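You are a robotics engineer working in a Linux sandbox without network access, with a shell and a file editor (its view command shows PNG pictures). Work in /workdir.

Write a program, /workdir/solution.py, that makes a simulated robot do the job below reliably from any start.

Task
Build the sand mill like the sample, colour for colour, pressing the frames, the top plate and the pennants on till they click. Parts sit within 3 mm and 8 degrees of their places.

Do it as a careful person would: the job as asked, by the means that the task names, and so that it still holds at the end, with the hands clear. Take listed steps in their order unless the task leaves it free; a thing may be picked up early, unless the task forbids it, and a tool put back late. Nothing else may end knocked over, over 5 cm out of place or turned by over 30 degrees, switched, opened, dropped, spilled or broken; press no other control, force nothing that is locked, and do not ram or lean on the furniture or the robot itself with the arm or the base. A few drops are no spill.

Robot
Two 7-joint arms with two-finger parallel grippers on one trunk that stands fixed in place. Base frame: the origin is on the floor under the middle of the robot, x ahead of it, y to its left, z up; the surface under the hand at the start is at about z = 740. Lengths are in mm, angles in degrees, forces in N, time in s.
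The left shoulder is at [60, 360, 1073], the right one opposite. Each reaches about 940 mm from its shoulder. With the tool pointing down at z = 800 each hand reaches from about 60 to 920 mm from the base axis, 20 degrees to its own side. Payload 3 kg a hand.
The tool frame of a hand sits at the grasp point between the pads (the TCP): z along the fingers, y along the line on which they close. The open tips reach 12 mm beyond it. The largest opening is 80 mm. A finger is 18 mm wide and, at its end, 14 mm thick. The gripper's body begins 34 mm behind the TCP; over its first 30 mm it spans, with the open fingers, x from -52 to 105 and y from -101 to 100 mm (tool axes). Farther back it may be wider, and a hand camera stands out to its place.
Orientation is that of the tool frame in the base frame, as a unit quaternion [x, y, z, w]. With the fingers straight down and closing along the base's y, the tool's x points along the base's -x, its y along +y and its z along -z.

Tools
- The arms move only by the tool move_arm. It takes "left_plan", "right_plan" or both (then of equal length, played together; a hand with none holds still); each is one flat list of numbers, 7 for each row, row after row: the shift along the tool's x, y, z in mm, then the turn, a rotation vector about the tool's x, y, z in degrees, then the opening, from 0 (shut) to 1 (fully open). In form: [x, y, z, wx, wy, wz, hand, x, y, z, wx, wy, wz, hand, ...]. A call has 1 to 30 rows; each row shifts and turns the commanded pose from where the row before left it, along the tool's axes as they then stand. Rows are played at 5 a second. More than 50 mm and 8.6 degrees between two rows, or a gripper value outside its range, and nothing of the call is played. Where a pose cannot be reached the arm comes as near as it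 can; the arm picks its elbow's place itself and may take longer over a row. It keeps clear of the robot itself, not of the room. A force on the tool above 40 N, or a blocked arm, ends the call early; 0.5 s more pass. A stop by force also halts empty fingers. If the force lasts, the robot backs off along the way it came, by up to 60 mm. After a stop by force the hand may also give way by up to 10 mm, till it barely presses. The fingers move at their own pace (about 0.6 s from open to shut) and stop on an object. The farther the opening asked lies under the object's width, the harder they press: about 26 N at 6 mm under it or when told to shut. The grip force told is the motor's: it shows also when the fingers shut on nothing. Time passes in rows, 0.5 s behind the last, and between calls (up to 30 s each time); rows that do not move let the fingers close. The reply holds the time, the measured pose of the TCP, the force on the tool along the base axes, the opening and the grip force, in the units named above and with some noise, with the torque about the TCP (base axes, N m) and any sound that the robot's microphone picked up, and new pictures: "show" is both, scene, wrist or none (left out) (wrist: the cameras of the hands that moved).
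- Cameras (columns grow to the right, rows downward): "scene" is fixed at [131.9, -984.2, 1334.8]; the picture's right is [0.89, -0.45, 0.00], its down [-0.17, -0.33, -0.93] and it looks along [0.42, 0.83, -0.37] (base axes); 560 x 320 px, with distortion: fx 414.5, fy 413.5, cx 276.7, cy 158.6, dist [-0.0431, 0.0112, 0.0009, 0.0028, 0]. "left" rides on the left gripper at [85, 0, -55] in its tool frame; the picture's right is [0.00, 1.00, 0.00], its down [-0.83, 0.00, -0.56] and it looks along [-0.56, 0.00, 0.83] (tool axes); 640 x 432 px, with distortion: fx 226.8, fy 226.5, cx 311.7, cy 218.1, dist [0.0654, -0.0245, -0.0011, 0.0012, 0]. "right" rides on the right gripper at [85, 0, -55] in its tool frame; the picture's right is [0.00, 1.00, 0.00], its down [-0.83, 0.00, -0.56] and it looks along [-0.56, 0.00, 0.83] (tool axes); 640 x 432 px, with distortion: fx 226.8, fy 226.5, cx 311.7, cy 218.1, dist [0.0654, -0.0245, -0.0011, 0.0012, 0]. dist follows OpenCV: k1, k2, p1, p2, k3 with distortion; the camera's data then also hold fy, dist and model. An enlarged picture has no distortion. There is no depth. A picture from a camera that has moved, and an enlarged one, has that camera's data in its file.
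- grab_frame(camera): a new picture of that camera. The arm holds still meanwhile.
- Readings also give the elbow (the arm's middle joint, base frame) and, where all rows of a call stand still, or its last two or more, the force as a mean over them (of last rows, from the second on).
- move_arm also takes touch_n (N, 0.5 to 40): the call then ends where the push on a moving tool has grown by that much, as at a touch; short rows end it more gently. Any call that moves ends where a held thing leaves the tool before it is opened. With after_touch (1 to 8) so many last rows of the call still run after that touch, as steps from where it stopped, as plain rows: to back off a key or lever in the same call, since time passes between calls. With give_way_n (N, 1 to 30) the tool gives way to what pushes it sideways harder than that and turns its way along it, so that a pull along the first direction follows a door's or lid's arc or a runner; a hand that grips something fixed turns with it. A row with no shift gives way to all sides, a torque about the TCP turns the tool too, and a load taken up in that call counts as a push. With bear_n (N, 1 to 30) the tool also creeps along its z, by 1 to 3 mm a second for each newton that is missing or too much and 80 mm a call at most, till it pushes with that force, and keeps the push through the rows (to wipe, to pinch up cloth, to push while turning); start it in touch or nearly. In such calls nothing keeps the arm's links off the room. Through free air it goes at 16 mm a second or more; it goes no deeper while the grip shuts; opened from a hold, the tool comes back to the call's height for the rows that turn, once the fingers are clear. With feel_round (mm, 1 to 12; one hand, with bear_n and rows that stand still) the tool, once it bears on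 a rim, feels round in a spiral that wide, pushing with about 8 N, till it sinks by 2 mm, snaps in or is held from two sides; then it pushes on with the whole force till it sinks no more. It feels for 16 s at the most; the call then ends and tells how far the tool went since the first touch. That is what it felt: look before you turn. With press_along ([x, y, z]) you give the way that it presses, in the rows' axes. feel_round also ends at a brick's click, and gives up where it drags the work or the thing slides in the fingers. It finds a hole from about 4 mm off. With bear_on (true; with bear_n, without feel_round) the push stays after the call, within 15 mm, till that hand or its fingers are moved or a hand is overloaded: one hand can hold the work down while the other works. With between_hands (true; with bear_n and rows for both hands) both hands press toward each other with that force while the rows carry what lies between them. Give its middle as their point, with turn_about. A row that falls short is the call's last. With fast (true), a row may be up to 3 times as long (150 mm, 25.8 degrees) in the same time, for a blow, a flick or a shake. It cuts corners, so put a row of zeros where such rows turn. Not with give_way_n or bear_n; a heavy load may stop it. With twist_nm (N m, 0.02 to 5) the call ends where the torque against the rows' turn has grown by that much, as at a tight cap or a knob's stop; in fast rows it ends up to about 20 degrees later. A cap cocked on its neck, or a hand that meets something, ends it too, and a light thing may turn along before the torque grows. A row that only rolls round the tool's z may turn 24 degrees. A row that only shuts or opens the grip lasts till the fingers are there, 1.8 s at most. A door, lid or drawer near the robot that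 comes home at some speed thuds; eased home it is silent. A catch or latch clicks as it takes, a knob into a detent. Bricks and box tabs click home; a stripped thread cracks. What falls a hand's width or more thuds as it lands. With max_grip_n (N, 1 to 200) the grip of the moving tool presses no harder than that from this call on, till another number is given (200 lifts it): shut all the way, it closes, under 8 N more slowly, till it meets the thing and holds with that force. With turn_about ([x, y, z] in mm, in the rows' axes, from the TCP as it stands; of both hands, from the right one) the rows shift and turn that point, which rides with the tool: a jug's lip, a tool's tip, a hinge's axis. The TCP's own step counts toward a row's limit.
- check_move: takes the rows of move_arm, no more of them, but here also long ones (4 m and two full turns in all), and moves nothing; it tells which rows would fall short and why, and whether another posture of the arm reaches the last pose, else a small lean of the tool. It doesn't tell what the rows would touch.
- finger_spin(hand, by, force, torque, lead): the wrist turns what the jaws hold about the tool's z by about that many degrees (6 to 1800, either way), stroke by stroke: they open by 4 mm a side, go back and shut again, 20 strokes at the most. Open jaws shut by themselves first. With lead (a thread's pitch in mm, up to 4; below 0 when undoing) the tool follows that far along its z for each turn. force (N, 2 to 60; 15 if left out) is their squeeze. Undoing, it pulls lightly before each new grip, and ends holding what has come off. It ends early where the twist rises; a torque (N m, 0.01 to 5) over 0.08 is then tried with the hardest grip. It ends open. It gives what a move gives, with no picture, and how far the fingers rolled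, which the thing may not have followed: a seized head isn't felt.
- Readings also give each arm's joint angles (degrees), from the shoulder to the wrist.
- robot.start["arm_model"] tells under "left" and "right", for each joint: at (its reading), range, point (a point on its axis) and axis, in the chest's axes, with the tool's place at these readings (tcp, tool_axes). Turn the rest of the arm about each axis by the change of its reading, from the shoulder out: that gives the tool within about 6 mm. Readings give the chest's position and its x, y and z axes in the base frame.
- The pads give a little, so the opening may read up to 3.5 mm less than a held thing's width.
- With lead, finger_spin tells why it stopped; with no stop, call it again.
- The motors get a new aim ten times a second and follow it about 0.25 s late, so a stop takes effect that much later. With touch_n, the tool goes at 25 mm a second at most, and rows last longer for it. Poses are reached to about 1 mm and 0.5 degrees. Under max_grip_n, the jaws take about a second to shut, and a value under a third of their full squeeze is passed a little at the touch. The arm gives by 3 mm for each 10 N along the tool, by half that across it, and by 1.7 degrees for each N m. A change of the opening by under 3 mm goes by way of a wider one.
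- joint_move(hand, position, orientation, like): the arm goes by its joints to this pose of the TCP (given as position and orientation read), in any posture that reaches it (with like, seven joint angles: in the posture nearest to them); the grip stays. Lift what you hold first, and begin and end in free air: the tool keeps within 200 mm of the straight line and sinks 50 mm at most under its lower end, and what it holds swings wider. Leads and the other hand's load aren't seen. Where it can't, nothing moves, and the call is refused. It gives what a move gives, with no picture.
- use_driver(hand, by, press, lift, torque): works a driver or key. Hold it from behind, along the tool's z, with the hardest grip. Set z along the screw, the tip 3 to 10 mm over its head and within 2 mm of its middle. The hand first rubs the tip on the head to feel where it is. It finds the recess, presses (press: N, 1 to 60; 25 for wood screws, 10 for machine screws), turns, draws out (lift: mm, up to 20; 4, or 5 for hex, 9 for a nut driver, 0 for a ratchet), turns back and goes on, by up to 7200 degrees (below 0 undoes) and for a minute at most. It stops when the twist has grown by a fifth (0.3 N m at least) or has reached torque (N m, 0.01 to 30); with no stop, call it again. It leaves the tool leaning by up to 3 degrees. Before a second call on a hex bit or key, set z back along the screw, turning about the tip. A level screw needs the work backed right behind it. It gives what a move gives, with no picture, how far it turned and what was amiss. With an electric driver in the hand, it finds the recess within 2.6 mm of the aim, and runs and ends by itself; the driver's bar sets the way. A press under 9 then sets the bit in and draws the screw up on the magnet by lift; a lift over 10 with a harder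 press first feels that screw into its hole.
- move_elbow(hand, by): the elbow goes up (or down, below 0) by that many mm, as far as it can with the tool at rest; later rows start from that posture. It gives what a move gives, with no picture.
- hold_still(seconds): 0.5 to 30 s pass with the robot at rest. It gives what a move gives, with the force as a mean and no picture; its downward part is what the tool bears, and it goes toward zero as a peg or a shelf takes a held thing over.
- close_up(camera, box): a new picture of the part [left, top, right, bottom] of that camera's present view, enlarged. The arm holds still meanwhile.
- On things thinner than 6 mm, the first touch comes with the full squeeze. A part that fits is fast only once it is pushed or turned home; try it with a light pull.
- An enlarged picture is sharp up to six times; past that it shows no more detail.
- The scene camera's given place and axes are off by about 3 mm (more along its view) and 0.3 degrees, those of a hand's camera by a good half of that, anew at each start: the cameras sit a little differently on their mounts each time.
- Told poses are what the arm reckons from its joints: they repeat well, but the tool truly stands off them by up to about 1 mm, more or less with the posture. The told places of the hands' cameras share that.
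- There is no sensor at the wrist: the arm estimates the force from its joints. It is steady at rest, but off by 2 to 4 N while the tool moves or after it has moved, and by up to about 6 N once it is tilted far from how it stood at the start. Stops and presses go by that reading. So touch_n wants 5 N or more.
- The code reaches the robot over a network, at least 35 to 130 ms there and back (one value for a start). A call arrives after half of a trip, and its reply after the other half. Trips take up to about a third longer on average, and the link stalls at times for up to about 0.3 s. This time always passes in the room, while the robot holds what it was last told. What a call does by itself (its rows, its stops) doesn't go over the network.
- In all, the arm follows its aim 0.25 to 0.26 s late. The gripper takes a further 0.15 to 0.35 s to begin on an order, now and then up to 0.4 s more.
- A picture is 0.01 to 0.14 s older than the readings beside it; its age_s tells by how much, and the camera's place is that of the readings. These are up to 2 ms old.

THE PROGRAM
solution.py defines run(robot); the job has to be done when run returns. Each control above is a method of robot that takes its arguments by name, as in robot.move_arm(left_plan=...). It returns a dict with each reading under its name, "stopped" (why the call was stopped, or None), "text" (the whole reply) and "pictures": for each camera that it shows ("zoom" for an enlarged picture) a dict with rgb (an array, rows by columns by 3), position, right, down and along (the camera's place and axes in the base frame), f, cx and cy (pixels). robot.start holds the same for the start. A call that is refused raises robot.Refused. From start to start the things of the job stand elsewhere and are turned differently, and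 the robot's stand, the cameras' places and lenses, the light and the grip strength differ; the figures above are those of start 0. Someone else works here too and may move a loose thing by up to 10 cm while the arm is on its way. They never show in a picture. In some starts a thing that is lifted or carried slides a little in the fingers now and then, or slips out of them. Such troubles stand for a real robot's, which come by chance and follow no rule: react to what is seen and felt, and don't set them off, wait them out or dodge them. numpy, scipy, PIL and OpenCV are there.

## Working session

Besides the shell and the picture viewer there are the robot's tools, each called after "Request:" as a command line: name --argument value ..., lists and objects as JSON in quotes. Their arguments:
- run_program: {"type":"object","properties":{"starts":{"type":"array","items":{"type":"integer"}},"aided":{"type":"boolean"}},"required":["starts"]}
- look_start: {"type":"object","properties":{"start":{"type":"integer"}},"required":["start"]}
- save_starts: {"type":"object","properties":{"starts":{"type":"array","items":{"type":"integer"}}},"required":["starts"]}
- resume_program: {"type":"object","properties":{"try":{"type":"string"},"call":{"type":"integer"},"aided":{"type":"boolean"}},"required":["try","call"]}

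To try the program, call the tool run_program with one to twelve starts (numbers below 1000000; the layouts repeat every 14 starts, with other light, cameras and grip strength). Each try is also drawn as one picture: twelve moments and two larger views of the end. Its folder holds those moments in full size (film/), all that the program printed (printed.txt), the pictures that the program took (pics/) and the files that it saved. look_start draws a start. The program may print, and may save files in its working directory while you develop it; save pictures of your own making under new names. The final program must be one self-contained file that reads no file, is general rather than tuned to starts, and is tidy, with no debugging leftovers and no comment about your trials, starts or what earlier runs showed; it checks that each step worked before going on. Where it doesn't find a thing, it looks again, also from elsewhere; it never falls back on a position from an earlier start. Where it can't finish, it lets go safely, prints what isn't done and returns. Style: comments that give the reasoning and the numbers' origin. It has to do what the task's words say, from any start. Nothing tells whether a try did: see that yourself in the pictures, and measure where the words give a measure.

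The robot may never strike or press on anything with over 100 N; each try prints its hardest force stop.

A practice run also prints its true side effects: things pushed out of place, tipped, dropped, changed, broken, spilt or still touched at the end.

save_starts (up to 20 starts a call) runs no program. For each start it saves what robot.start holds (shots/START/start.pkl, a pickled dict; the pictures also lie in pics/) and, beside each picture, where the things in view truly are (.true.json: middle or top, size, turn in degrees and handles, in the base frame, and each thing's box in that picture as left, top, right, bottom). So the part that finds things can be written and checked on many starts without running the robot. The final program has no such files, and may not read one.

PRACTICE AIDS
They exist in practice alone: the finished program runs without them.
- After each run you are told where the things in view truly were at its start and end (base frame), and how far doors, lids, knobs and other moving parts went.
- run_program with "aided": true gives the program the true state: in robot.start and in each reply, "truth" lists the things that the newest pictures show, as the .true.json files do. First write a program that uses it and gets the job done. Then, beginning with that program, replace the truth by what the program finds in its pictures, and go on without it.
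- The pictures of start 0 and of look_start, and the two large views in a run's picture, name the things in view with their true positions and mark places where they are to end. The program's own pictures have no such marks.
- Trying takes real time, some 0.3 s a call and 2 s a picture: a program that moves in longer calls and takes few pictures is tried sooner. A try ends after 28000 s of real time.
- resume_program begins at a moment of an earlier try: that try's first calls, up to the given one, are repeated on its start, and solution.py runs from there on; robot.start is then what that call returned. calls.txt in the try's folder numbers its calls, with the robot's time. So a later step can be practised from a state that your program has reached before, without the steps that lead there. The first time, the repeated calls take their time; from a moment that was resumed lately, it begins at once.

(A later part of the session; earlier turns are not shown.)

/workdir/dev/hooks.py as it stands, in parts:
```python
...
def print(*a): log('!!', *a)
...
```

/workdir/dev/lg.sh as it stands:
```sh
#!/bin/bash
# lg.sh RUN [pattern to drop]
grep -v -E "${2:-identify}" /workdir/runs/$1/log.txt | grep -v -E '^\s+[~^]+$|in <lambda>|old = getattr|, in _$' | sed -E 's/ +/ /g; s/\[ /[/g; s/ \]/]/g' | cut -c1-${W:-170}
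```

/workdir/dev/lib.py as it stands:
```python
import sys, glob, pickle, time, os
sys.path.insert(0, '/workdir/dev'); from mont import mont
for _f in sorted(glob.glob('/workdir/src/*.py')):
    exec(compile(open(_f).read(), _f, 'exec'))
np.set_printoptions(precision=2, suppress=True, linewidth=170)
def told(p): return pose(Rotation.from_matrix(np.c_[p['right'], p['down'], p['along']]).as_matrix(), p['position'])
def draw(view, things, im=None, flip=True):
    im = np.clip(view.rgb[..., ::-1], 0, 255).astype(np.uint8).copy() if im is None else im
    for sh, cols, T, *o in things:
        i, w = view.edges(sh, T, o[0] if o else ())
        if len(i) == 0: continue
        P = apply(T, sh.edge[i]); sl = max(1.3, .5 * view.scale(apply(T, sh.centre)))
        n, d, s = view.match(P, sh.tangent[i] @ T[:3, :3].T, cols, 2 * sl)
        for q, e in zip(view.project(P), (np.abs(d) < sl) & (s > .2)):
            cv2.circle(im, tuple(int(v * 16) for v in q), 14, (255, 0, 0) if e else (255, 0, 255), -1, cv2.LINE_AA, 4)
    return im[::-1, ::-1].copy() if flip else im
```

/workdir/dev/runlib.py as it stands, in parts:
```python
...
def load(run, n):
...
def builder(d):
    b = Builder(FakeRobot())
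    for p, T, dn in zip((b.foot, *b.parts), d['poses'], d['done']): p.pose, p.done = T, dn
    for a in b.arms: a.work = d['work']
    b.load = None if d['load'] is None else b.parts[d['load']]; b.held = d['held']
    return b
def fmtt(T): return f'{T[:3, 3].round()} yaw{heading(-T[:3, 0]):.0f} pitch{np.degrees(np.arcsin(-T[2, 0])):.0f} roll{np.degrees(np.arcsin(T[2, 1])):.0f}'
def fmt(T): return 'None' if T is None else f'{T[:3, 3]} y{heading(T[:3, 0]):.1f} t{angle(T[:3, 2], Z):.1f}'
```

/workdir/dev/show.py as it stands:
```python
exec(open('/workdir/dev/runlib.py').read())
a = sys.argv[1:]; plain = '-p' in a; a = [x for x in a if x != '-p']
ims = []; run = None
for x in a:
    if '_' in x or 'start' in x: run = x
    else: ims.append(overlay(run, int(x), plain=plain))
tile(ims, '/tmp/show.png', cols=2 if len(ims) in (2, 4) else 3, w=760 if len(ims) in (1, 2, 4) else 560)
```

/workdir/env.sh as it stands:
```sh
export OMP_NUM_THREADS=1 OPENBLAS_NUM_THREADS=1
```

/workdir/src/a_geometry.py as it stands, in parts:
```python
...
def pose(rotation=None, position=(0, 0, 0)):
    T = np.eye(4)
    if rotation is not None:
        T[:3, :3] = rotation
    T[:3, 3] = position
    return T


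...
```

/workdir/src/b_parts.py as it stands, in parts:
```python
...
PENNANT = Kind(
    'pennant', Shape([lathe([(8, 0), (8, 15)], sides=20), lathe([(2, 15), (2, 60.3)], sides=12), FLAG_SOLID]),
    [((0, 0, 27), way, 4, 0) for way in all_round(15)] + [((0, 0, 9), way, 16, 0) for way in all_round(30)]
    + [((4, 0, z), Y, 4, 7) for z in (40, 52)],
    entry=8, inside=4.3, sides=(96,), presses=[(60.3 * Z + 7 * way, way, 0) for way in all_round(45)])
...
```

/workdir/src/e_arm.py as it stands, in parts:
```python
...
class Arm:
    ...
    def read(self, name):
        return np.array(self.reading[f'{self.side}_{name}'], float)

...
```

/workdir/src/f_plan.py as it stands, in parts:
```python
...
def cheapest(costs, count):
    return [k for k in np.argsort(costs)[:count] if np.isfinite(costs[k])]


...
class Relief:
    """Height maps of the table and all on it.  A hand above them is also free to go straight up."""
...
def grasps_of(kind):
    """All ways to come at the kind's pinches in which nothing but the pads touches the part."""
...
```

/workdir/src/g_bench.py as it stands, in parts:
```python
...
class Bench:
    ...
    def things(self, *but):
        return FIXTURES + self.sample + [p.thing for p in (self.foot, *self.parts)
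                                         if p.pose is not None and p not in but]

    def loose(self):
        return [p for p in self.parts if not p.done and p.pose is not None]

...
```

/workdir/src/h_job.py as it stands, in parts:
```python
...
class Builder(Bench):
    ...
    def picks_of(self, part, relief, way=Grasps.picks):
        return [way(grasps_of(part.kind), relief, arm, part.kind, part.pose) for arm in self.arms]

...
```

```bash
cd /workdir && . ./env.sh; W=200 dev/lg.sh 033_start63 'short at' | grep -E "pan" | head; W=200 dev/lg.sh 032_start49 'short at' | grep -E "pan" | head -6; echo; W=200 dev/lg.sh 033_start59 'short at' | grep -E "pennant|MOVE|!!" | cut -c1-180 | head -50; cat src/f_plan.py
```

```text
[14s c24 p20] identify [6. -171. 15.] 35 -> white pan 0.82 [36.7 -170.2 18.9] y-164.1 t97.5 err[-205.6 -45. 13.8] 5.0s
[14s c25 p21] identify [37. -178. 18.] 12 -> white pan 0.64 [38.5 -184.5 18.5] y-98.9 t140.9 err[-202.8 -56.3 8.3] 2.6s
[14s c25 p21] identify [-131. -171. 15.] 35 -> white pan 0.65 [-121.9 -171.1 21.3] y-175.0 t97.2 err[-364.1 -45.9 16.3] 4.0s
[14s c26 p22] identify [-122. -179. 20.] 12 -> white pan 0.68 [-105.9 -179.7 92.4] y-177.4 t97.3 err[-348.2 -54.5 87.4] 2.9s
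[14s c26 p22] identify [94. 103. 15.] 35 -> white pan 0.48 [79.5 84.2 20.8] y147.4 t43.9 err[-162.8 222.9 22.6] 4.8s
[14s c27 p23] identify [79. 90. 27.] 12 -> white pan 0.50 [88.3 97. 31.4] y-12.5 t136.1 err[-153.9 224.6 21.6] 2.6s
[68s c38 p32] !! white pan: no grasp is within reach
[96s c47 p35] !! white pan: no grasp is within reach
[115s c56 p38] !! white pan: no grasp is within reach
[134s c66 p42] !! white pan: no grasp is within reach
[14s c24 p20] identify [113. -171. 15.] 35 -> white pan 0.85 [97.3 -170.6 15.7] y-27.7 t96.8 err[-144.1 -43.3 10.8] 4.0s
[14s c25 p21] identify [97. -179. 15.] 12 -> white pan 0.60 [86.7 -170.7 17.8] y-1.3 t96.9 err[-154.7 -43.4 12.8] 2.0s
[14s c25 p21] identify [71. -171. 15.] 35 -> white pan 0.85 [97.1 -170.5 14.6] y-34.5 t96.9 err[-144.3 -43.1 9.7] 3.0s
[14s c26 p22] identify [97. -178. 14.] 12 -> white pan 0.61 [90.3 -186.5 14.6] y-0.4 t83.1 err[-151.2 -43.2 11.6] 1.7s
[14s c26 p22] identify [89. 102. 15.] 35 -> white pan 0.48 [86.7 75.2 22.3] y167.7 t57.4 err[-154.2 217.2 22.6] 2.9s
[14s c27 p23] identify [87. 82. 27.] 12 -> white pan 0.39 [77.1 99.8 29.] y-75.9 t136.6 err[-164.4 229.6 19.2] 1.9s

[17s c20 p15] identify [94. 121. 15.] 35 -> red pennant 0.75 [92. 77. -0.] y151.3 t0.0 err[-0.1 -0.7 0.1] 1.5s
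[17s c21 p16] identify [86. 80. 30.] 12 -> red pennant 0.77 [91.7 77.6 0.1] y151.4 t0.0 err[-0.5 -0.2 0.2] 1.6s
[17s c27 p22] identify [-133. -171. 15.] 35 -> red pennant 0.11 [-89.4 -183.4 47.7] y-155.7 t170.5 err[-183.9 -262.7 -12.] 5.8s
[17s c27 p22] identify [79. 103. 15.] 35 -> red pennant 0.76 [92. 77. 0.] y151.3 t0.0 err[-0.1 -0.8 0.2] 2.0s
[17s c28 p23] identify [86. 80. 30.] 12 -> red pennant 0.80 [91.7 77.5 0.1] y151.4 t0.1 err[-0.5 -0.2 0.2] 2.5s
[17s c28 p23] identify [10. -173. 15.] 35 -> red pennant 0.18 [-10.1 -183.1 47.5] y-11.8 t167.8 err[-238.1 -73.2 -13.3] 5.5s
[60s c31 p25] identify [234. -90. 15.] 35 -> red pennant 0.62 [231.3 -111.7 0.] y107.7 t0.0 err[0.1 2.7 0.2] 2.0s
[60s c32 p26] identify [229. -105. 30.] 12 -> red pennant 0.94 [229.5 -114.9 0.2] y99.4 t0.0 err[-0.8 -0.2 0.3] 1.9s
[74s c39 p31] MOVE white pan seat right cost 1.6 w50 s0 [111. -133. 17.] yaw145 pitch3 roll-18 -> [-20. 0. 23.] yaw180 pitch-0 roll0
[88s c42 p32] !! white pan: it has moved
[109s c56 p36] MOVE white pan seat left cost 2.1 w50 s0 [112. -132. 17.] yaw-35 pitch-3 roll15 -> [-21. 0. 23.] yaw-0 pitch10 roll0
[147s c92 p41] MOVE purple pail seat left cost 0.6 w32 s0 [-86. -144. 14.] yaw60 pitch10 roll0 -> [44. -1. 29.] yaw30 pitch10 roll-0
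[176s c120 p46] MOVE red frame ASIDE left cost 18.1 w70 s0 [-12. 136. 46.] yaw84 pitch31 roll-3 -> [113. -103. 45.] yaw90 pitch50 roll0
[231s c143 p50] MOVE red pennant ASIDE right cost 31.8 w4 s-10 [79. 76. 31.] yaw-119 pitch-30 roll-0 -> [13. -94. 31.] yaw150 pitch-30 roll0
[240s c147 p51] measure red pennant [92.4 78.2 0.1] y151.4 t0.0 moved[0.7 0.7 -0.] s0.94 err[0.2 0.5 0.2]
[252s c155 p51] !! blue frame: the fingers missed it
[266s c166 p56] identify [78. 86. 30.] 15 -> red pennant 0.75 [94.4 99.3 11.9] y179.0 t107.4 err[-1.5 -1.2 0.6] 4.1s
[266s c166 p56] measure red pennant [94.4 99.3 11.9] y179.0 t107.4 moved[10.2 16.7 11.9] s0.75 err[-1.5 -1.2 0.6]
[288s c176 p59] MOVE blue frame seat left cost 6.3 w48 s0 [-118. 95. 46.] yaw125 pitch10 roll0 -> [-50. -0. 70.] yaw-0 pitch10 roll-0
[302s c184 p60] !! blue frame: stopped in row 4 (left hand): the held thing left the tool; the commanded pose is now the measured one
[316s c197 p68] measure red pennant [95.7 98.5 12.1] y178.9 t107.5 moved[1.3 -0.8 0.2] s0.69 err[-0. -2. 0.7]
[338s c209 p71] MOVE blue frame seat left cost 6.2 w48 s0 [-116. 89. 27.] yaw125 pitch10 roll-0 -> [-50. -0. 51.] yaw-0 pitch10 roll-0
[385s c248 p76] MOVE yellow wheel seat left cost 0.4 w76 s0 [-228. 0. 21.] yaw90 pitch-0 roll-0 -> [-19. -0. 55.] yaw90 pitch-0 roll0
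[423s c287 p81] MOVE red frame seat left cost 0.5 w70 s0 [113. -86. 27.] yaw90 pitch-0 roll0 -> [-20. -1. 103.] yaw90 pitch-0 roll0
[466s c325 p86] MOVE pink wheel seat left cost 0.7 w76 s0 [-261. -101. 22.] yaw135 pitch-0 roll0 -> [-20. -1. 108.] yaw90 pitch-0 roll0
[510s c366 p91] MOVE green frame seat left cost 0.8 w70 s0 [-245. 123. 46.] yaw105 pitch10 roll0 -> [-20. -2. 174.] yaw90 pitch10 roll-0
[554s c405 p96] MOVE orange wheel ASIDE left cost 7.5 w36 s0 [-149. 1. 22.] yaw0 pitch-0 roll0 -> [76. -86. 22.] yaw-0 pitch-0 roll0
[586s c424 p100] MOVE orange wheel seat left cost 0.5 w76 s0 [95. -87. 21.] yaw90 pitch0 roll0 -> [-20. -1. 160.] yaw90 pitch0 roll0
[629s c465 p105] MOVE white top plate seat left cost 7.4 w48 s0 [-110. -86. 13.] yaw0 pitch-0 roll-0 -> [-45. -0. 193.] yaw-0 pitch-0 roll0
[682s c507 p110] MOVE yellow hopper seat right cost 0.8 w54 s0 [232. -24. 38.] yaw135 pitch0 roll-0 -> [-20. -1. 218.] yaw135 pitch0 roll0
[717s c540 p115] MOVE green sieve seat right cost 4.8 w54 s0 [106. -14. 20.] yaw30 pitch0 roll0 -> [-20. -1. 234.] yaw135 pitch-0 roll-0
[754s c572 p120] !! red pennant: no grasp is within reach
[771s c584 p126] !! red pennant: no grasp is within reach
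[788s c596 p132] !! red pennant: no grasp is within reach
[804s c608 p138] !! red pennant: no grasp is within reach
[822s c621 p144] MOVE red pennant seat right cost 1.0 w4 s0 [230. -115. 31.] yaw-96 pitch0 roll-0 -> [-64. -0. 221.] yaw165 pitch-0 roll-0
[833s c626 p145] measure red pennant [230.6 -114.8 0.] y99.4 t0.0 moved[1.1 0.1 -0.1] s0.89 err[0.3 -0.1 0.2]
[861s c649 p149] check red pennant [-0.8 0.2 0.1] [0.1 -0.1 -1.5] s0.93
[887s c670 p152] !! Not done: the red pennant is not in its place


# ----------------------------------------------------------------------------------------------
# Room for the hand, grasps and ways
# ----------------------------------------------------------------------------------------------

# What a held part must keep out of: the palm, the box behind it and the camera; then a finger, with
# y counted from its pad.
PALM_BOXES = [((-20, 20), (-101, 101), (-100, -34)), ((-52, -20), (-16, 16), (-83, -43)),
              ((20, 110), (-19, 19), (-100, -47))]
FINGER_BOXES = [((-9, 9), (0, 14), (-4, 12)), ((-9, 9), (3, 20), (-13, -4)),
                ((-10, 10), (8, 26), (-24, -13)), ((-10.5, 10.5), (0, 26), (-34, -24))]
FINGER_LANE = ((-9, 9), (2, 14), (-34, 12))          # what a fingertip sweeps on its way in
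FINGER_POINTS = surface_points(triangles_of([block(*box) for box in FINGER_BOXES]), 4)
BODY_CORE = np.array([(0, y, z) for y in (-60, 0, 60) for z in (-45, -90)] + [(0, 0, -160)])   # in it at any slide
PAD_MIDDLE, TIP = 3.5, 12                            # beyond the TCP
MARGINS = ((2, 0.5), (4, 2), (8, 5), (14, 12))       # sideways and upward, from tight to travelling
SLIDES = (0, 10, -10, 19, -19, 27, -27, 34, -34)
EAVES_X = SAMPLE_AT[0] + TOWER_X - 54                # the sample's top plate juts out 19 mm, to here
TIGHT_PLAY, ROOMY_PLAY = 3.5, 7                      # between each open finger and the part


def cheapest(costs, count):
    return [k for k in np.argsort(costs)[:count] if np.isfinite(costs[k])]


def disc(radius):
    return cv2.getStructuringElement(cv2.MORPH_ELLIPSE, (2 * radius + 1,) * 2)


def finger_points(*gaps):
    one = np.vstack([FINGER_POINTS + (0, min(gap, WIDEST) / 2, 0) for gap in gaps])
    return np.vstack([one, one * (1, -1, 1)])


def touched(points, gap, margin, finger_boxes=FINGER_BOXES):
    """Whether the hand comes within the margin of any of these points in its tool frame."""
    outside = np.c_[points[:, 0], np.abs(points[:, 1]) - gap / 2, points[:, 2]]
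    return any(((p > low - margin) & (p < high + margin)).all(axis=1).any()
               for p, boxes in ((points, PALM_BOXES), (outside, finger_boxes))
               for low, high in np.transpose(boxes, (0, 2, 1)))


def tilt_cost(ups):
    """The cost of leaning the hand; `ups` holds the upward direction in the tool's axes."""
    tilt = np.degrees(np.arccos(np.clip(-ups[..., 2], -1, 1)))
    roll = np.degrees(np.arcsin(np.clip(np.abs(ups[..., 1]), 0, 1)))
    return np.where((tilt < 72) & (roll < 36), (tilt / 25) ** 2 + (roll / 20) ** 2, np.inf)


def room_for(kind, held):
    """A held part's points in the tool frame, then where they get to if it slides and swings."""
    points = apply(held, kind.shape.points[::len(kind.shape.points) // 150])
    return np.array([points] + [apply(about(PAD_MIDDLE * Z, turn(Y, a)), points) + 10 * Z
                                for a in (-50, -25, 0, 25, 50)])


def under_eaves(points, ceiling):
    """Which points are by the sample's left side, where its top plate juts out, and over any loose part."""
    x, y, z = np.moveaxis(points, -1, 0)
    return (np.abs(x - EAVES_X) < 13) & (np.abs(y - SAMPLE_AT[1]) < 34) & (z > 65) & (z < ceiling)


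def two_levels(needed):
    """Splits a way so that, with each piece at its greatest needed height, it runs lowest."""
    needed = maximum_filter1d(needed, 5)
    before, after = np.maximum.accumulate(needed), np.maximum.accumulate(needed[::-1])[::-1]
    share = np.linspace(0, 1, len(needed))
    k = np.argmin(share * before + (1 - share) * after)
    return k, before[k], after[k]


class Relief:
    """Height maps of the table and all on it.  A hand above them is also free to go straight up."""

    LOW, HIGH = np.array([-420, -280]), np.array([440, 200])

    def __init__(self, things, snug=()):
        """The things in `snug` get 2 mm less margin: the fingers have to work close by them."""
        grid = np.stack(np.meshgrid(*map(np.arange, self.LOW, self.HIGH), indexing='ij'), axis=-1)
        floor = np.where((grid > TABLE[0]).all(axis=-1), floor_z(grid), -400).astype(np.float32)
        tops, snug_tops = np.full((2, *floor.shape), -400, np.float32)
        tops[(grid[..., 0] > NEXT_BOARD_X + 60) & (floor == 0)] = 45      # the other toy's parts
        tops[grid[..., 1] >= WALL_Y] = 5000
        for heights, group in ((tops, things), (snug_tops, snug)):
            for shape, T in group:
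                points = apply(T, shape.points)
                np.maximum.at(heights, self.cell(points), points[:, 2])
        self.tops = np.maximum(tops, snug_tops)
        self.maps = [np.max([cv2.dilate(floor, disc(aside)) + 0.3 * up, cv2.dilate(tops, disc(aside)) + up,
                             cv2.erode(cv2.dilate(snug_tops, disc(aside + 1)), disc(3)) + up], axis=0)
                     for aside, up in MARGINS]
        # The wrist's links are 44 to 55 mm in radius.  Their map has cells of 4 mm.
        self.wrist_map = cv2.dilate(self.maps[3][2::4, 2::4], disc(10)) + 50

    def cell(self, points):
        return tuple(np.clip(points[..., k] + (0.5 - self.LOW[k]), 0, self.HIGH[k] - self.LOW[k] - 1)
                     .astype(np.intp) for k in (0, 1))

    def depth(self, tools, points, level, ceiling=None):
        """For each pose, how far these points of the tool dip into the map of that margin.

        With a ceiling, the room under the sample's eaves counts as free up to that height.
        """
        depths = [np.zeros(0)]
        for k in range(0, len(tools), 200):
            some = tools[k:k + 200].astype(np.float32)
            placed = points.astype(np.float32) @ some[:, :3, :3].transpose(0, 2, 1) + some[:, None, :3, 3]
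            dips = self.maps[level][self.cell(placed)] - placed[..., 2]
            if ceiling:
                dips[under_eaves(placed, ceiling)] = -1
            depths.append(dips.max(axis=1))
        return np.concatenate(depths)

    def wrist_depth(self, links):
        return (self.wrist_map[tuple(k // 4 for k in self.cell(links))] - links[..., 2]).max(axis=1)

    def play(self, tool, width):
        """How far each finger may open beyond a part of that width."""
        roomy = self.depth(tool[None], finger_points(width + 2 * ROOMY_PLAY + 4), 0)[0] < 0
        return ROOMY_PLAY if roomy else TIGHT_PLAY

    def costs(self, arm, tools, width, slide=0, ceiling=None):
        """How unwelcome each pose is for taking or leaving a part; infinite where it will not do."""
        cost = tilt_cost(tools[:, 2])
        left = np.flatnonzero(np.isfinite(cost))
        strain, links = arm.posture(tools[left])
        cost[left] += np.where(self.wrist_depth(links[:, :-2]) < 0, strain + 20 * (self.wrist_depth(links) > 0), np.inf)
        fingers = finger_points(*np.linspace(width + 1, width + 2 * (TIGHT_PLAY + slide), 2 + slide // 12))
        for points, level, penalty in ((arm.body[::12], 0, np.inf), (fingers, 0, np.inf), (arm.body, 0, np.inf),
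                                       (fingers, 1, 2), (arm.body, 1, 25), (arm.body, 2, 3)):
            left = np.flatnonzero(np.isfinite(cost))
            cost[left[self.depth(tools[left], points, level, ceiling) > 0]] += penalty
        return cost

    def above(self, tool, load):
        """The pose straight over this one in which the load hangs well clear of what is under it."""
        return raised(tool, np.clip(self.depth(tool[None], np.vstack(load), 3)[0], 40, 80))

    def in_the_open(self, arm, tool, points):
        """The pose, stepped out sideways if it is under the sample's eaves; None if there is no room for that."""
        placed = apply(tool, points)
        x = placed[under_eaves(placed, PLATE_Z) & (self.maps[0][self.cell(placed)] > PLATE_Z), 0]
        if not len(x):
            return tool
        tool = shift(EAVES_X - 6 - x.max(), 0, 0) @ tool
        free = self.depth(tool[None], points, 0)[0] < 0 and self.wrist_depth(arm.posture(tool[None])[1])[0] < 0
        return tool if free else None

    def route(self, arm, A, B, gap, load=()):
        """Poses that lead from A up, across and down to B, as low as is safe; None if none do."""
        hand, goal = [arm.body, finger_points(gap, arm.gap)[::2]], B
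        A, B = (self.in_the_open(arm, T, np.vstack([*hand, *load[:1]])) for T in (A, B))
        if A is None or B is None:
            return None
        at_start, at_end = pose(B[:3, :3], A[:3, 3]), pose(A[:3, :3], B[:3, 3])
        lowest = min(A[2, 3], B[2, 3])
        # Where the wall or a tower leaves no room to turn on the way, turn at the front of the board.
        hubs = [[pose(T[:3, :3], (x, y, lowest)) for T in (A, B)]
                for x in ((A[0, 3] + B[0, 3]) / 2, -170, 110) for y in (-20, -90)]
        options = []
        for vias in [[], [at_start], [at_end]] + hubs:
            if options and len(vias) == 2:
                break
            stops = [A, *vias, B]
            keys = [A] + [T for P, Q in zip(stops, stops[1:]) for T in arm.way(P, Q)]
            legs = [[A]] + [between(P, Q, 12, 6) for P, Q in zip(keys, keys[1:])]
            dense, corners = np.array(sum(legs, [])), np.cumsum([len(leg) for leg in legs]) - 1
            depth = self.depth(dense, np.vstack([*hand, *load]), 3)
            # At its ends and by the wall, a way has to do with the working margin.
            cramped = (depth > 1000) | ~np.isin(np.arange(len(dense)), np.arange(3, len(dense) - 3))
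            depth[cramped] = self.depth(dense[cramped], np.vstack([*hand, *load[:1]]), 0) + 14
            needed = dense[:, 2, 3] + np.maximum(depth, self.wrist_depth(arm.posture(dense)[1]))
            needed = np.maximum(needed, arm.lowest_at(dense[:, :3, 3]))
            needed[[0, -1]] = A[2, 3], B[2, 3]
            split, before, after = two_levels(np.maximum(needed, lowest))
            levels = ([(k, before) for k in (*corners[corners < split], split)]
                      + [(k, after) for k in (split, *corners[corners > split])])
            keys = np.array([raised(dense[k], z - dense[k, 2, 3]) for k, z in levels] + [B])
            if needed.max() < 1000 and np.isfinite(arm.posture(keys[1:-1])[0]).all():
                options.append((norm(np.diff(keys[:, :3, 3], axis=0)).sum() + 2 * before + after
                                + 80 * len(vias), [A, *keys, goal]))
        return min(options, key=first)[1] if options else None


def symmetries(kind):
    spins = [pose()] if kind.axis is None else [turn(kind.axis, a) for a in range(0, 360, 15)]
    return np.array([L @ S for L in kind.likes for S in spins])


def squared(kind, T):
    """A round part's pose with its spin chosen so that its y axis is level."""
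    if kind.axis is None:
        return T
    axis = T[:3, :3] @ kind.axis
    y = unit(np.cross(Z, axis)) if abs(axis[2]) < 0.999 else unit(np.cross(axis, X))
    columns = (axis, y, np.cross(axis, y)) if kind is WHEEL else (np.cross(y, axis), y, axis)
    return pose(np.transpose(columns), T[:3, 3])


class Grasps:
    """Poses of the tool in a part's axes, each with the width it closes on and a dislike."""

    def __init__(self, entries):
        self.tools, self.widths, self.dislikes = map(np.array, zip(*entries))

    def only(self, indices):
        return Grasps(zip(self.tools[indices], self.widths[indices], self.dislikes[indices]))

    def tilt_costs(self, kind, poses):
        """A quick lower bound on each grasp's cost with the part in any of these poses."""
        ups = np.array([squared(kind, T)[2] for T in poses]).round(2)
        ups = np.unique((np.unique(ups, axis=0)[:, None, None] @ symmetries(kind)).reshape(-1, 4), axis=0)
        ups = np.einsum('pi,gij->pgj', ups, self.tools)
        clear = (ups[..., :3] @ np.hstack(BODY[:3]).reshape(-1, 3).T).min(axis=-1) + ups[..., 3] > TABLE_Z
        return (tilt_cost(ups) + 20 * ~clear).min(axis=0)

    def at(self, relief, arm, tools):
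        """The costs of these tool poses, whose last index is that of the grasp."""
        cost = np.empty(tools.shape[:-2])
        for width in np.unique(self.widths):
            some = tools[..., self.widths == width, :, :]
            cost[..., self.widths == width] = relief.costs(arm, some.reshape(-1, 4, 4), width).reshape(some.shape[:-2])
        return cost

    def costs(self, relief, arm, kind, poses):
        """Tool poses and their costs, indexed by part pose, symmetry and grasp."""
        tools = (np.array([squared(kind, T) for T in poses])[:, None] @ symmetries(kind))[:, :, None] @ self.tools
        return tools, self.at(relief, arm, tools)

    def picks(self, relief, arm, kind, T):
        """Tool poses that take a part from this pose, their costs and slides, by symmetry and grasp.

        Where the long palm has no room over the part, the hand stands to one side by the slide, at
        worst also a little askew, and the closing fingers push the part to their middle.
        """
        centred, cost = (a[0] for a in self.costs(relief, arm, kind, [T]))
        tools, slides = centred.copy(), np.zeros(cost.shape)
        points = apply(T, kind.shape.points[::len(kind.shape.points) // 200])
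        floor, sunk = points[:, 2].min(), max(0, relief.depth(pose()[None], points, 0)[0])
        hopeful = (np.abs(centred[..., 2, 1]) < 0.15) & np.isfinite(tilt_cost(centred[..., 2, :]))
        hopeful[hopeful] = relief.depth(centred[hopeful], BODY_CORE, 0, PLATE_Z) < 0
        for roll, yaw, pitch in itertools.product((0, 10), (0, 7, -7), (0, 5)):
            if (cost + self.dislikes).min() < (30 if roll or yaw or pitch else 10):
                break
            for slide, width in itertools.product(SLIDES, np.unique(self.widths)):
                i, k = np.nonzero(hopeful & (self.widths == width) & (width + 2 * (abs(slide) + TIGHT_PLAY) <= WIDEST))
                aside = (about(T[:3, 3], turn(Z, yaw)) @ centred[i, k] @ turn(Y, pitch)
                         @ turn(X, roll * np.sign(slide)) @ shift(0, slide, 0))
                other = (relief.costs(arm, aside, width, abs(slide), PLATE_Z - 50)
                         + 6 + (abs(slide) + abs(yaw) + roll) / 5)
                for n in np.flatnonzero(other < cost[i, k]):
                    at = i[n], k[n]
                    x, y, z = apply(inv(centred[at]), points).T
                    in_lane = (np.abs(x) < 12) & (z < 14) & (y * np.sign(slide) > width / 2 + 3)
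                    blocked = relief.depth(shift(*slide * aside[n, :2, 1], 0)[None], points, 0)[0] > sunk + 1
                    # A push that is higher up than half the part's footing may tip it.
                    steep = (aside[n, 2, 3] - floor - 10) / (np.ptp(y[points[:, 2] < floor + 3]) / 2 + 1)
                    other[n] += np.clip(steep - 1, 0, 2) * abs(slide) / 2
                    if (other[n] < cost[at] and not in_lane.any() and not blocked
                            and relief.in_the_open(arm, raised(aside[n], 35), arm.body) is not None):
                        tools[at], cost[at], slides[at] = aside[n], other[n], slide
        return tools, cost, slides

    def skewed_picks(self, relief, arm, kind, T):
        """Like picks, for a part that has fallen into a corner: the hand stands as the room allows, far
        from square to the part, and the closing fingers turn the part to suit."""
        centred = (squared(kind, T) @ symmetries(kind))[:, None] @ self.tools
        tools, cost, slides = centred.copy(), np.full(centred.shape[:2], np.inf), np.zeros(centred.shape[:2])
        points = kind.shape.points[::len(kind.shape.points) // 300]
        for roll, yaw in sorted(itertools.product(range(-45, 46, 15), repeat=2), key=norm)[1:]:
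            if np.sum(cost < 40) > 20:
                break
            skewed = centred @ about(PAD_MIDDLE * Z, turn(X, roll) @ turn(Z, yaw))
            rough = self.at(relief, arm, skewed) + self.dislikes
            for at in (np.unravel_index(k, rough.shape) for k in cheapest(rough.ravel(), 12)):
                tool, width, near = skewed[at], self.widths[at[1]], apply(inv(skewed[at]) @ T, points)
                slide = next((s for s in range(0, int((WIDEST - width) / 2), 2) if not touched(
                    near, min(WIDEST, width + 2 * (s + TIGHT_PLAY)), 1.5, [*FINGER_BOXES, FINGER_LANE])), None)
                if slide is not None:
                    turned = apply(tool @ inv(self.tools[at[1]]), points)
                    jammed = np.mean(relief.maps[0][relief.cell(turned)] > turned[:, 2] + 4)
                    other = relief.costs(arm, tool[None], width, slide)[0] + np.hypot(roll, yaw) / 3 + 200 * jammed
                    if other < cost[at]:
                        tools[at], cost[at], slides[at] = tool, other, slide
        return tools, cost, slides


def from_above(position, closing):
    return pose(np.c_[np.cross(closing, -Z), closing, -Z], position)


def presses_of(kind):
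    """All ways to bear on the kind with the fingertips; a leaning hand does it near their lower edges."""
    return Grasps((from_above(middle, flip * closing) @ turn(Y, pitch) @ shift(7 * np.sign(pitch), 0, -TIP),
                   gap, abs(pitch) / 5)
                  for middle, closing, gap in kind.presses for flip in SIDES for pitch in range(-20, 21, 10))


@functools.lru_cache(maxsize=None)
def grasps_of(kind):
    """All ways to come at the kind's pinches in which nothing but the pads touches the part."""
    entries = []
    # A low part can only be had with the ends or the corners of the pads.
    holds = [((0, 0, 0), 0)] + [((x, 0, -3.5), 3 + abs(x) / 4) for x in (0, -4.5, 4.5)
                                if kind not in (FRAME, WHEEL)]
    for (middle, closing, width, dislike), flip in itertools.product(kind.pinches, SIDES):
        if flip < 0 and kind.axis is Z and not middle[1]:
            continue
        for pitch, (offset, worse) in itertools.product(range(-180, 180, 10),
                                                        holds[:1] if dislike == MAKESHIFT else holds):
            G = from_above(middle, flip * closing) @ turn(Y, pitch) @ shift(offset - PAD_MIDDLE * Z)
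            if not touched(apply(inv(G), kind.shape.points), width + 5, 0 if dislike == MAKESHIFT else 1.5,
                           [*FINGER_BOXES, FINGER_LANE]):
                # A flag's turn shows best from its tip, and poorly from its side or from behind the mast.
                flag_unclear = kind is PENNANT and abs(heading((G @ CAMERA)[:3, 3])) > 65
                entries.append((G, width, dislike + worse + 1.5 * flag_unclear))
    return Grasps(entries)
```

```bash
cd /workdir && . ./env.sh; W=200 dev/lg.sh 033_start63 'short at' | sed -n 1,45p | cut -c1-150; python3 dev/show.py 033_start63 22 23 26
```

```text
[0s c9 p9] foot [662.4 -78.5 -0.3] y-45.3 t0.9 mounts [1.9 0.4 1.4] [-0.2 1. -0.7]
[12s c15 p12] foot [-3.8 -1.1 0.5] y0.3 t2.1 mounts [1.9 0.4 1.4] [-0.2 1. -0.7]
[14s c17 p13] identify [15. 97. 15.] 35 -> red frame 0.73 [15.1 98.5 -1.4] y98.9 t0.1 err[0.5 -1.7 -1.4] 3.2s
[14s c18 p14] identify [15. 98. 28.] 12 -> red frame 0.72 [14.8 98.6 -0.4] y99.3 t0.0 err[0.3 -1.5 -0.4] 0.9s
[14s c18 p14] identify [57. -128. 15.] 35 -> red pennant 0.79 [63.4 -134.3 -11.8] y-176.1 t0.0 err[0.3 -0.9 0.4] 1.6s
[14s c19 p15] identify [57. -135. 18.] 12 -> red pennant 0.86 [63.2 -133.9 -12.] y-177.1 t0.0 err[0.1 -0.4 0.2] 1.5s
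[14s c19 p15] identify [90. 134. 15.] 35 -> red pennant 0.81 [72.9 101.3 0.] y-44.7 t0.0 err[-0.4 -3.6 0.2] 1.3s
[14s c20 p16] identify [78. 97. 30.] 12 -> red pennant 0.74 [72.7 102.6 0.] y-47.0 t0.0 err[-0.8 -2.5 0.2] 2.4s
[14s c20 p16] identify [135. -35. 15.] 35 -> green sieve 0.61 [136.9 -31.5 -0.2] y-10.8 t0.0 err[-0.7 -1.6 0.3] 2.4s
[14s c21 p17] identify [137. -31. 8.] 12 -> green sieve 0.77 [136.8 -31.1 -0.1] y-0.0 t0.0 err[-0.7 -1.1 0.4] 0.7s
[14s c21 p17] identify [-116. 70. 15.] 35 -> blue frame 0.73 [-110.6 64.2 -1.2] y108.0 t0.0 err[0.8 -1.9 -1.2] 1.1s
[14s c22 p18] identify [-111. 64. 28.] 12 -> blue frame 0.74 [-110.7 64.3 -0.4] y108.1 t0.0 err[0.6 -1.8 -0.4] 0.9s
[14s c22 p18] identify [-77. 148. 15.] 35 -> purple pail 0.74 [-81.5 161.1 -12.1] y1.6 t0.0 err[0.9 -3.4 -0.1] 0.4s
[14s c23 p19] identify [-81. 161. 2.] 12 -> purple pail 0.51 [-81.9 161.1 -12.] y9.2 t0.0 err[0.5 -3.3 0.] 1.1s
[14s c23 p19] identify [-120. -98. 15.] 35 -> white top plate 0.81 [-122.4 -65.3 -0.9] y87.4 t0.0 err[0.3 -1.3 -0.9] 1.4s
[14s c24 p20] identify [-122. -65. 8.] 12 -> white top plate 0.88 [-122.4 -65. -0.4] y87.5 t0.0 err[0.2 -1.1 -0.4] 0.8s
[14s c24 p20] identify [6. -171. 15.] 35 -> white pan 0.82 [36.7 -170.2 18.9] y-164.1 t97.5 err[-205.6 -45. 13.8] 5.0s
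[14s c25 p21] identify [37. -178. 18.] 12 -> white pan 0.64 [38.5 -184.5 18.5] y-98.9 t140.9 err[-202.8 -56.3 8.3] 2.6s
[14s c25 p21] identify [-131. -171. 15.] 35 -> white pan 0.65 [-121.9 -171.1 21.3] y-175.0 t97.2 err[-364.1 -45.9 16.3] 4.0s
[14s c26 p22] identify [-122. -179. 20.] 12 -> white pan 0.68 [-105.9 -179.7 92.4] y-177.4 t97.3 err[-348.2 -54.5 87.4] 2.9s
[14s c26 p22] identify [94. 103. 15.] 35 -> white pan 0.48 [79.5 84.2 20.8] y147.4 t43.9 err[-162.8 222.9 22.6] 4.8s
[14s c27 p23] identify [79. 90. 27.] 12 -> white pan 0.50 [88.3 97. 31.4] y-12.5 t136.1 err[-153.9 224.6 21.6] 2.6s
[60s c29 p24] sample blue yellow red pink green orange
[60s c31 p26] measure green sieve [137.3 -32.6 -0.3] y0.1 t0.0 moved[0.5 -1.5 -0.2] s0.73 err[-0.3 -2.6 0.2]
[60s c31 p26] identify [40. -134. 15.] 35 -> None 0.00 None 1.1s
[60s c31 p26] identify [237. -2. 15.] 35 -> yellow hopper 0.62 [232.4 -23.7 -0.5] y-10.5 t0.0 err[0.8 -1.5 -1.5] 1.8s
[60s c32 p27] identify [232. -24. 20.] 12 -> yellow hopper 0.74 [232.1 -23.7 -0.1] y-0.2 t0.0 err[0.5 -1.6 -1.1] 1.0s
[68s c34 p28] identify [-196. 6. 15.] 35 -> orange wheel 0.68 [-200.3 4.3 17.5] y-92.9 t52.5 err[0.8 -3.2 -0.5] 0.8s
[68s c35 p29] identify [-200. 4. 17.] 12 -> orange wheel 0.78 [-200.3 4.3 17.9] y87.2 t9.0 err[0.9 -3.1 -0.1] 1.1s
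[68s c35 p29] identify [-265. -6. 15.] 35 -> yellow wheel 0.70 [-263.5 -4.1 17.6] y78.3 t9.1 err[0.6 -2.4 -0.4] 0.8s
[68s c36 p30] identify [-264. -4. 18.] 12 -> yellow wheel 0.77 [-263.2 -4.1 17.9] y77.7 t8.9 err[0.8 -2.4 -0.1] 0.7s
[68s c36 p30] identify [-233. 147. 15.] 35 -> green frame 0.77 [-249.3 117.9 -1.9] y48.6 t0.0 err[0.6 -2. -1.9] 0.8s
[68s c37 p31] identify [-249. 118. 27.] 12 -> green frame 0.75 [-249.5 118.6 -2.2] y48.8 t0.3 err[0.4 -1.2 -2.2] 1.1s
[68s c37 p31] identify [-204. -82. 15.] 35 -> pink wheel 0.73 [-204.3 -80.1 18.4] y0.2 t0.7 err[1. -2.7 0.4] 0.8s
[68s c38 p32] identify [-204. -80. 18.] 12 -> pink wheel 0.76 [-204.1 -79.5 18.2] y0.1 t1.5 err[1.2 -2.1 0.2] 0.8s
[68s c38 p32] !! white pan: no grasp is within reach
[96s c47 p35] !! white pan: no grasp is within reach
[115s c56 p38] !! white pan: no grasp is within reach
[125s c61 p40] measure red pennant [62.9 -134.8 -11.8] y-177.1 t0.0 moved[-0.3 -0.9 0.1] s0.82 err[-0.3 -1.3 0.3]
[134s c66 p42] !! white pan: no grasp is within reach
[152s c76 p45] MOVE blue frame ASIDE right cost 5.7 w70 s0 [-111. 64. 27.] yaw-162 pitch0 roll0 -> [-19. -80. 28.] yaw180 pitch-0 roll0
[174s c79 p46] measure blue frame [-110.9 65.8 -0.9] y108.2 t0.0 moved[-0.1 1.5 -0.6] s0.82 err[0.5 -0.3 -0.9]
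[182s c85 p47] held d [0.3 -0.3 -0.3] [0.7 0.2 0.] gap 69.7 s0.79 err[0.4 -0.2 -0.6]
[186s c88 p48] held d [0.1 0. -0.] [0. -0. 0.1] gap 69.7 s0.78 err[0.3 0. -0.5]
[193s c94 p49] measure blue frame [-19.1 -80.3 -0.6] y90.2 t0.0 moved[-0.3 -0.1 -0.9] s0.82 err[-0.4 -0.1 -0.6]
```

View /tmp/show.png

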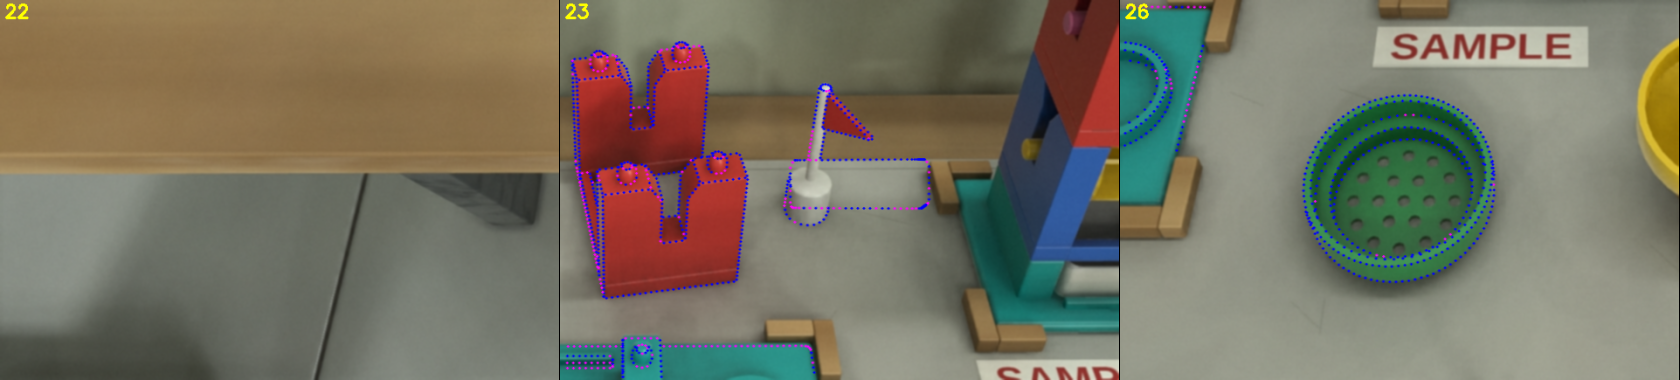

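```bash
cd /workdir && . ./env.sh; for d in runs/02[5-9]_* runs/03*; do n=${d##*start}; if [ -f $d/log.txt ]; then grep -H -E "MOVE .* s-?[1-9]" $d/log.txt | sed -E "s/^runs.([0-9]+_start[0-9]+).log.txt:\[[^]]*\]/L$((${n%%[^0-9]*} % 14)) \1/; s/ +/ /g" | cut -c1-125; fi; done | sort -V; python3 dev/show.py 033_start59 51 56; sed -n 143,157p runs/033_start59/calls.txt | cut -c1-200
```

```text
L3 030_start31 MOVE red pennant ASIDE right cost 30.4 w4 s-10 [80. 77. 31.] yaw-119 pitch-30 roll-0 -> [ 13. -94. 31.] yaw150
L3 033_start59 MOVE red pennant ASIDE right cost 31.8 w4 s-10 [79. 76. 31.] yaw-119 pitch-30 roll-0 -> [ 13. -94. 31.] yaw150
L5 026_start5 MOVE purple pail ASIDE right cost 40.3 w5 s19 [ 36. 154. 20.] yaw97 pitch30 roll-9 -> [ 99. -114. 35.] yaw135 p
L5 029_start5 MOVE purple pail ASIDE right cost 43.7 w5 s27 [ 29. 152. 18.] yaw98 pitch25 roll-9 -> [ 73. -106. 35.] yaw120 p
L5 029_start5 MOVE purple pail ASIDE right cost 49.6 w5 s34 [ 21. 152. 17.] yaw98 pitch25 roll-9 -> [ 73. -106. 35.] yaw120 p
L5 032_start47 MOVE purple pail ASIDE right cost 40.4 w5 s19 [ 36. 154. 20.] yaw98 pitch30 roll-9 -> [ 97. -112. 35.] yaw120 
L5 033_start61 MOVE purple pail ASIDE right cost 44.1 w5 s27 [ 29. 156. 19.] yaw97 pitch30 roll-9 -> [ 73. -106. 35.] yaw120 
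L7 027_start7 MOVE purple pail ASIDE right cost 32.8 w5 s10 [-104. 153. 23.] yaw105 pitch30 roll-0 -> [ 101. -109. 35.] yaw10
L7 032_start49 MOVE purple pail ASIDE left cost 30.4 w32 s19 [-99. 152. 12.] yaw105 pitch25 roll-9 -> [-128. 74. 26.] yaw15 p
L7 033_start63 MOVE white pan ASIDE left cost 111.2 w44 s6 [78. 97. 31.] yaw128 pitch-13 roll-14 -> [-196. 77. 17.] yaw-60 pi
L7 033_start63 MOVE white pan ASIDE left cost 112.8 w50 s2 [82. 97. 32.] yaw128 pitch-13 roll-14 -> [-196. 77. 17.] yaw-60 pi
L8 029_start8 MOVE blue frame seat left cost 17.8 w12 s-10 [54. 74. 47.] yaw-6 pitch20 roll-0 -> [ 10. -17. 70.] yaw89 pitch2
L8 032_start50 MOVE blue frame seat left cost 18.6 w12 s-19 [52. 68. 33.] yaw-5 pitch20 roll0 -> [ 9. -16. 56.] yaw90 pitch20
L8 033_start64 MOVE blue frame seat left cost 18.6 w12 s-19 [53. 69. 33.] yaw-5 pitch20 roll-0 -> [ 8. -15. 57.] yaw90 pitch2
L10 032_start52 MOVE red frame ASIDE left cost 23.1 w12 s-19 [45. 62. 47.] yaw6 pitch10 roll0 -> [-148. 58. 47.] yaw30 pitch1
L11 032_start53 MOVE orange wheel ASIDE right cost 25.1 w36 s10 [ -8. -9. 159.] yaw-176 pitch-4 roll0 -> [ 99. -92. 21.] yaw1
L12 032_start54 MOVE blue frame seat left cost 24.5 w48 s-10 [-179. 80. 85.] yaw10 pitch3 roll-0 -> [-51. 2. 50.] yaw-1 pitch
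L12 032_start54 MOVE white pan ASIDE left cost 40.9 w50 s2 [75. 90. 32.] yaw37 pitch21 roll-4 -> [ -2. -89. 25.] yaw30 pitch-
L12 032_start54 MOVE white pan ASIDE left cost 41.0 w44 s2 [81. 85. 34.] yaw43 pitch26 roll-8 -> [ 94. -90. 33.] yaw120 pitch
143 231.2 s check_move
144 234.6 s move_arm
145 237.2 s move_arm
146 239.7 s move_arm
147 239.8 s close_up
148 241.1 s move_arm
149 244.6 s move_arm
150 245.3 s move_arm
151 246.7 s move_arm
152 248.1 s move_arm
153 248.9 s move_arm
154 250.4 s move_arm
155 252.2 s move_arm
156 253.9 s hold_still
157 255.1 s move_arm
```

View /tmp/show.png

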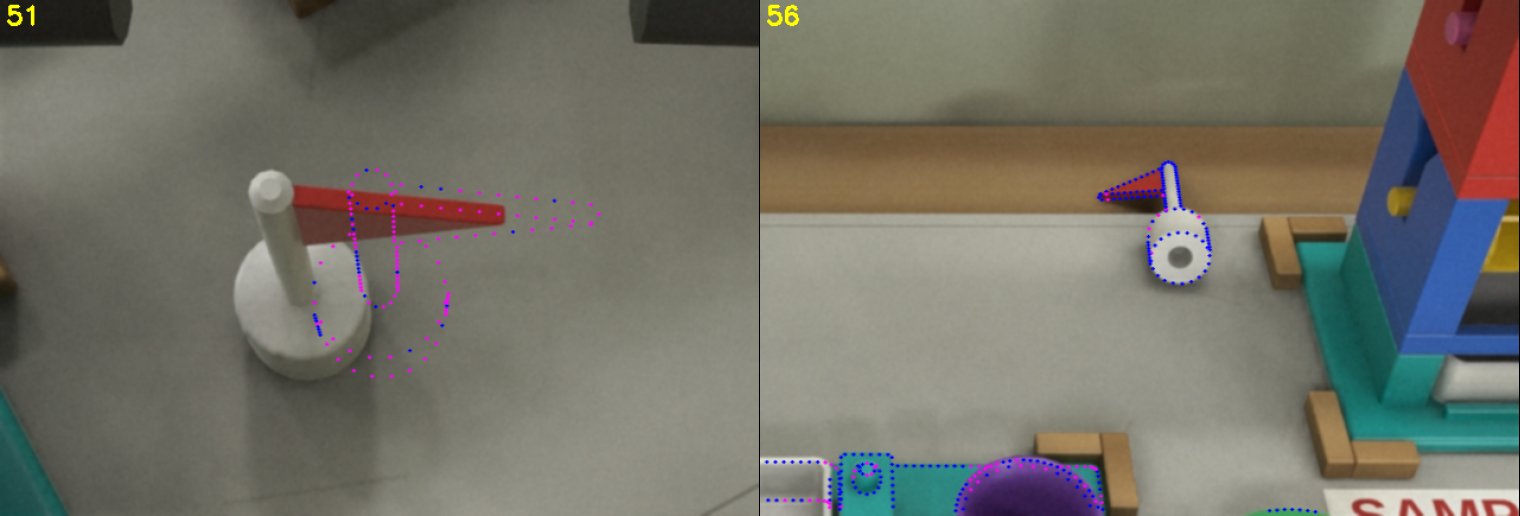

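```bash
cd /workdir && . ./env.sh; for d in runs/02[5-9]_* runs/03*; do n=${d##*start}; n=${n%%[^0-9]*}; if [ $((n%14)) = 3 ]; then grep -H -E "MOVE red pennant" $d/log.txt | head -1| sed -E "s/ +/ /g" | cut -c1-185; fi; done
cat > /tmp/t.py <<'EOF'
exec(open('dev/runlib.py').read())
v,d=load('033_start59',51)
b=builder(d)
p=[q for q in b.parts if q.kind is PENNANT and q.pose[1,3]>50][0]; print(fmt(p.pose))
for q in b.loose(): print(q, fmt(q.pose))
rel=Relief(b.things(p)); g=grasps_of(PENNANT)
for arm,(tools,cost,slides) in zip(b.arms,b.picks_of(p,rel)):
    c=(cost+g.dislikes).ravel()
    for k in cheapest(c,10):
        i=np.unravel_index(k,cost.shape); print(arm.side,'%.1f'%c[k],'w',g.widths[i[1]],'s',slides[i],fmtt(tools[i]))
EOF
python3 /tmp/t.py
```

```text
runs/030_start31/log.txt:[182s c126 p44] MOVE red pennant ASIDE right cost 30.4 w4 s-10 [80. 77. 31.] yaw-119 pitch-30 roll-0 -> [ 13. -94. 31.] yaw150 pitch-30 roll0
runs/031_start45/log.txt:[264s c206 p56] MOVE red pennant ASIDE right cost 24.5 w4 s0 [86. 71. 31.] yaw63 pitch30 roll0 -> [111. -95. 31.] yaw120 pitch30 roll0
runs/033_start59/log.txt:[231s c143 p50] MOVE red pennant ASIDE right cost 31.8 w4 s-10 [79. 76. 31.] yaw-119 pitch-30 roll-0 -> [ 13. -94. 31.] yaw150 pitch-30 roll0
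[91.7  77.56  0.08] y151.4 t0.0
blue frame [-135.26  118.99   -0.04] y125.3 t0.0
yellow wheel [-227.22    3.57   18.07] y-0.2 t2.3
red frame [113.13 -85.99  -0.59] y-179.8 t0.0
pink wheel [-262.27  -96.85   18.05] y-134.9 t0.2
green frame [-245.09  123.43    0.01] y15.3 t0.0
orange wheel [-128.01    2.01   18.11] y179.9 t1.6
white top plate [-85.   -85.12  -0.2 ] y0.0 t0.0
yellow hopper [231.5  -24.31   0.42] y0.4 t0.0
green sieve [105.74 -14.25   0.08] y0.2 t0.0
red pennant [91.7  77.56  0.08] y151.4 t0.0
red pennant [ 229.53 -114.95    0.18] y99.4 t0.0
left 14.1 w 4 s 0.0 [86. 76. 31.] yaw-164 pitch-60 roll0
left 25.7 w 4 s -10.0 [79. 76. 31.] yaw-119 pitch-30 roll-0
left 39.0 w 4 s 0.0 [88. 71. 31.] yaw61 pitch30 roll0
right 22.3 w 16 s -19.0 [80. 92. 17.] yaw-149 pitch-50 roll-0
right 23.8 w 4 s -10.0 [79. 76. 31.] yaw-119 pitch-30 roll-0
right 43.4 w 4 s 0.0 [88. 71. 31.] yaw61 pitch30 roll0
right 48.1 w 4 s 19.0 [74. 65. 58.] yaw151 pitch-10 roll0
right 48.3 w 4 s 19.0 [74. 65. 46.] yaw151 pitch-10 roll0
right 61.8 w 4 s 19.0 [78. 64. 33.] yaw151 pitch-10 roll0
right 66.7 w 4 s 27.0 [84. 52. 34.] yaw166 pitch-10 roll0
right 68.2 w 4 s 19.0 [79. 63. 56.] yaw151 pitch-10 roll0
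right 68.4 w 4 s 19.0 [79. 63. 44.] yaw151 pitch-10 roll0
right 68.9 w 4 s 27.0 [88. 51. 35.] yaw166 pitch-10 roll0
```

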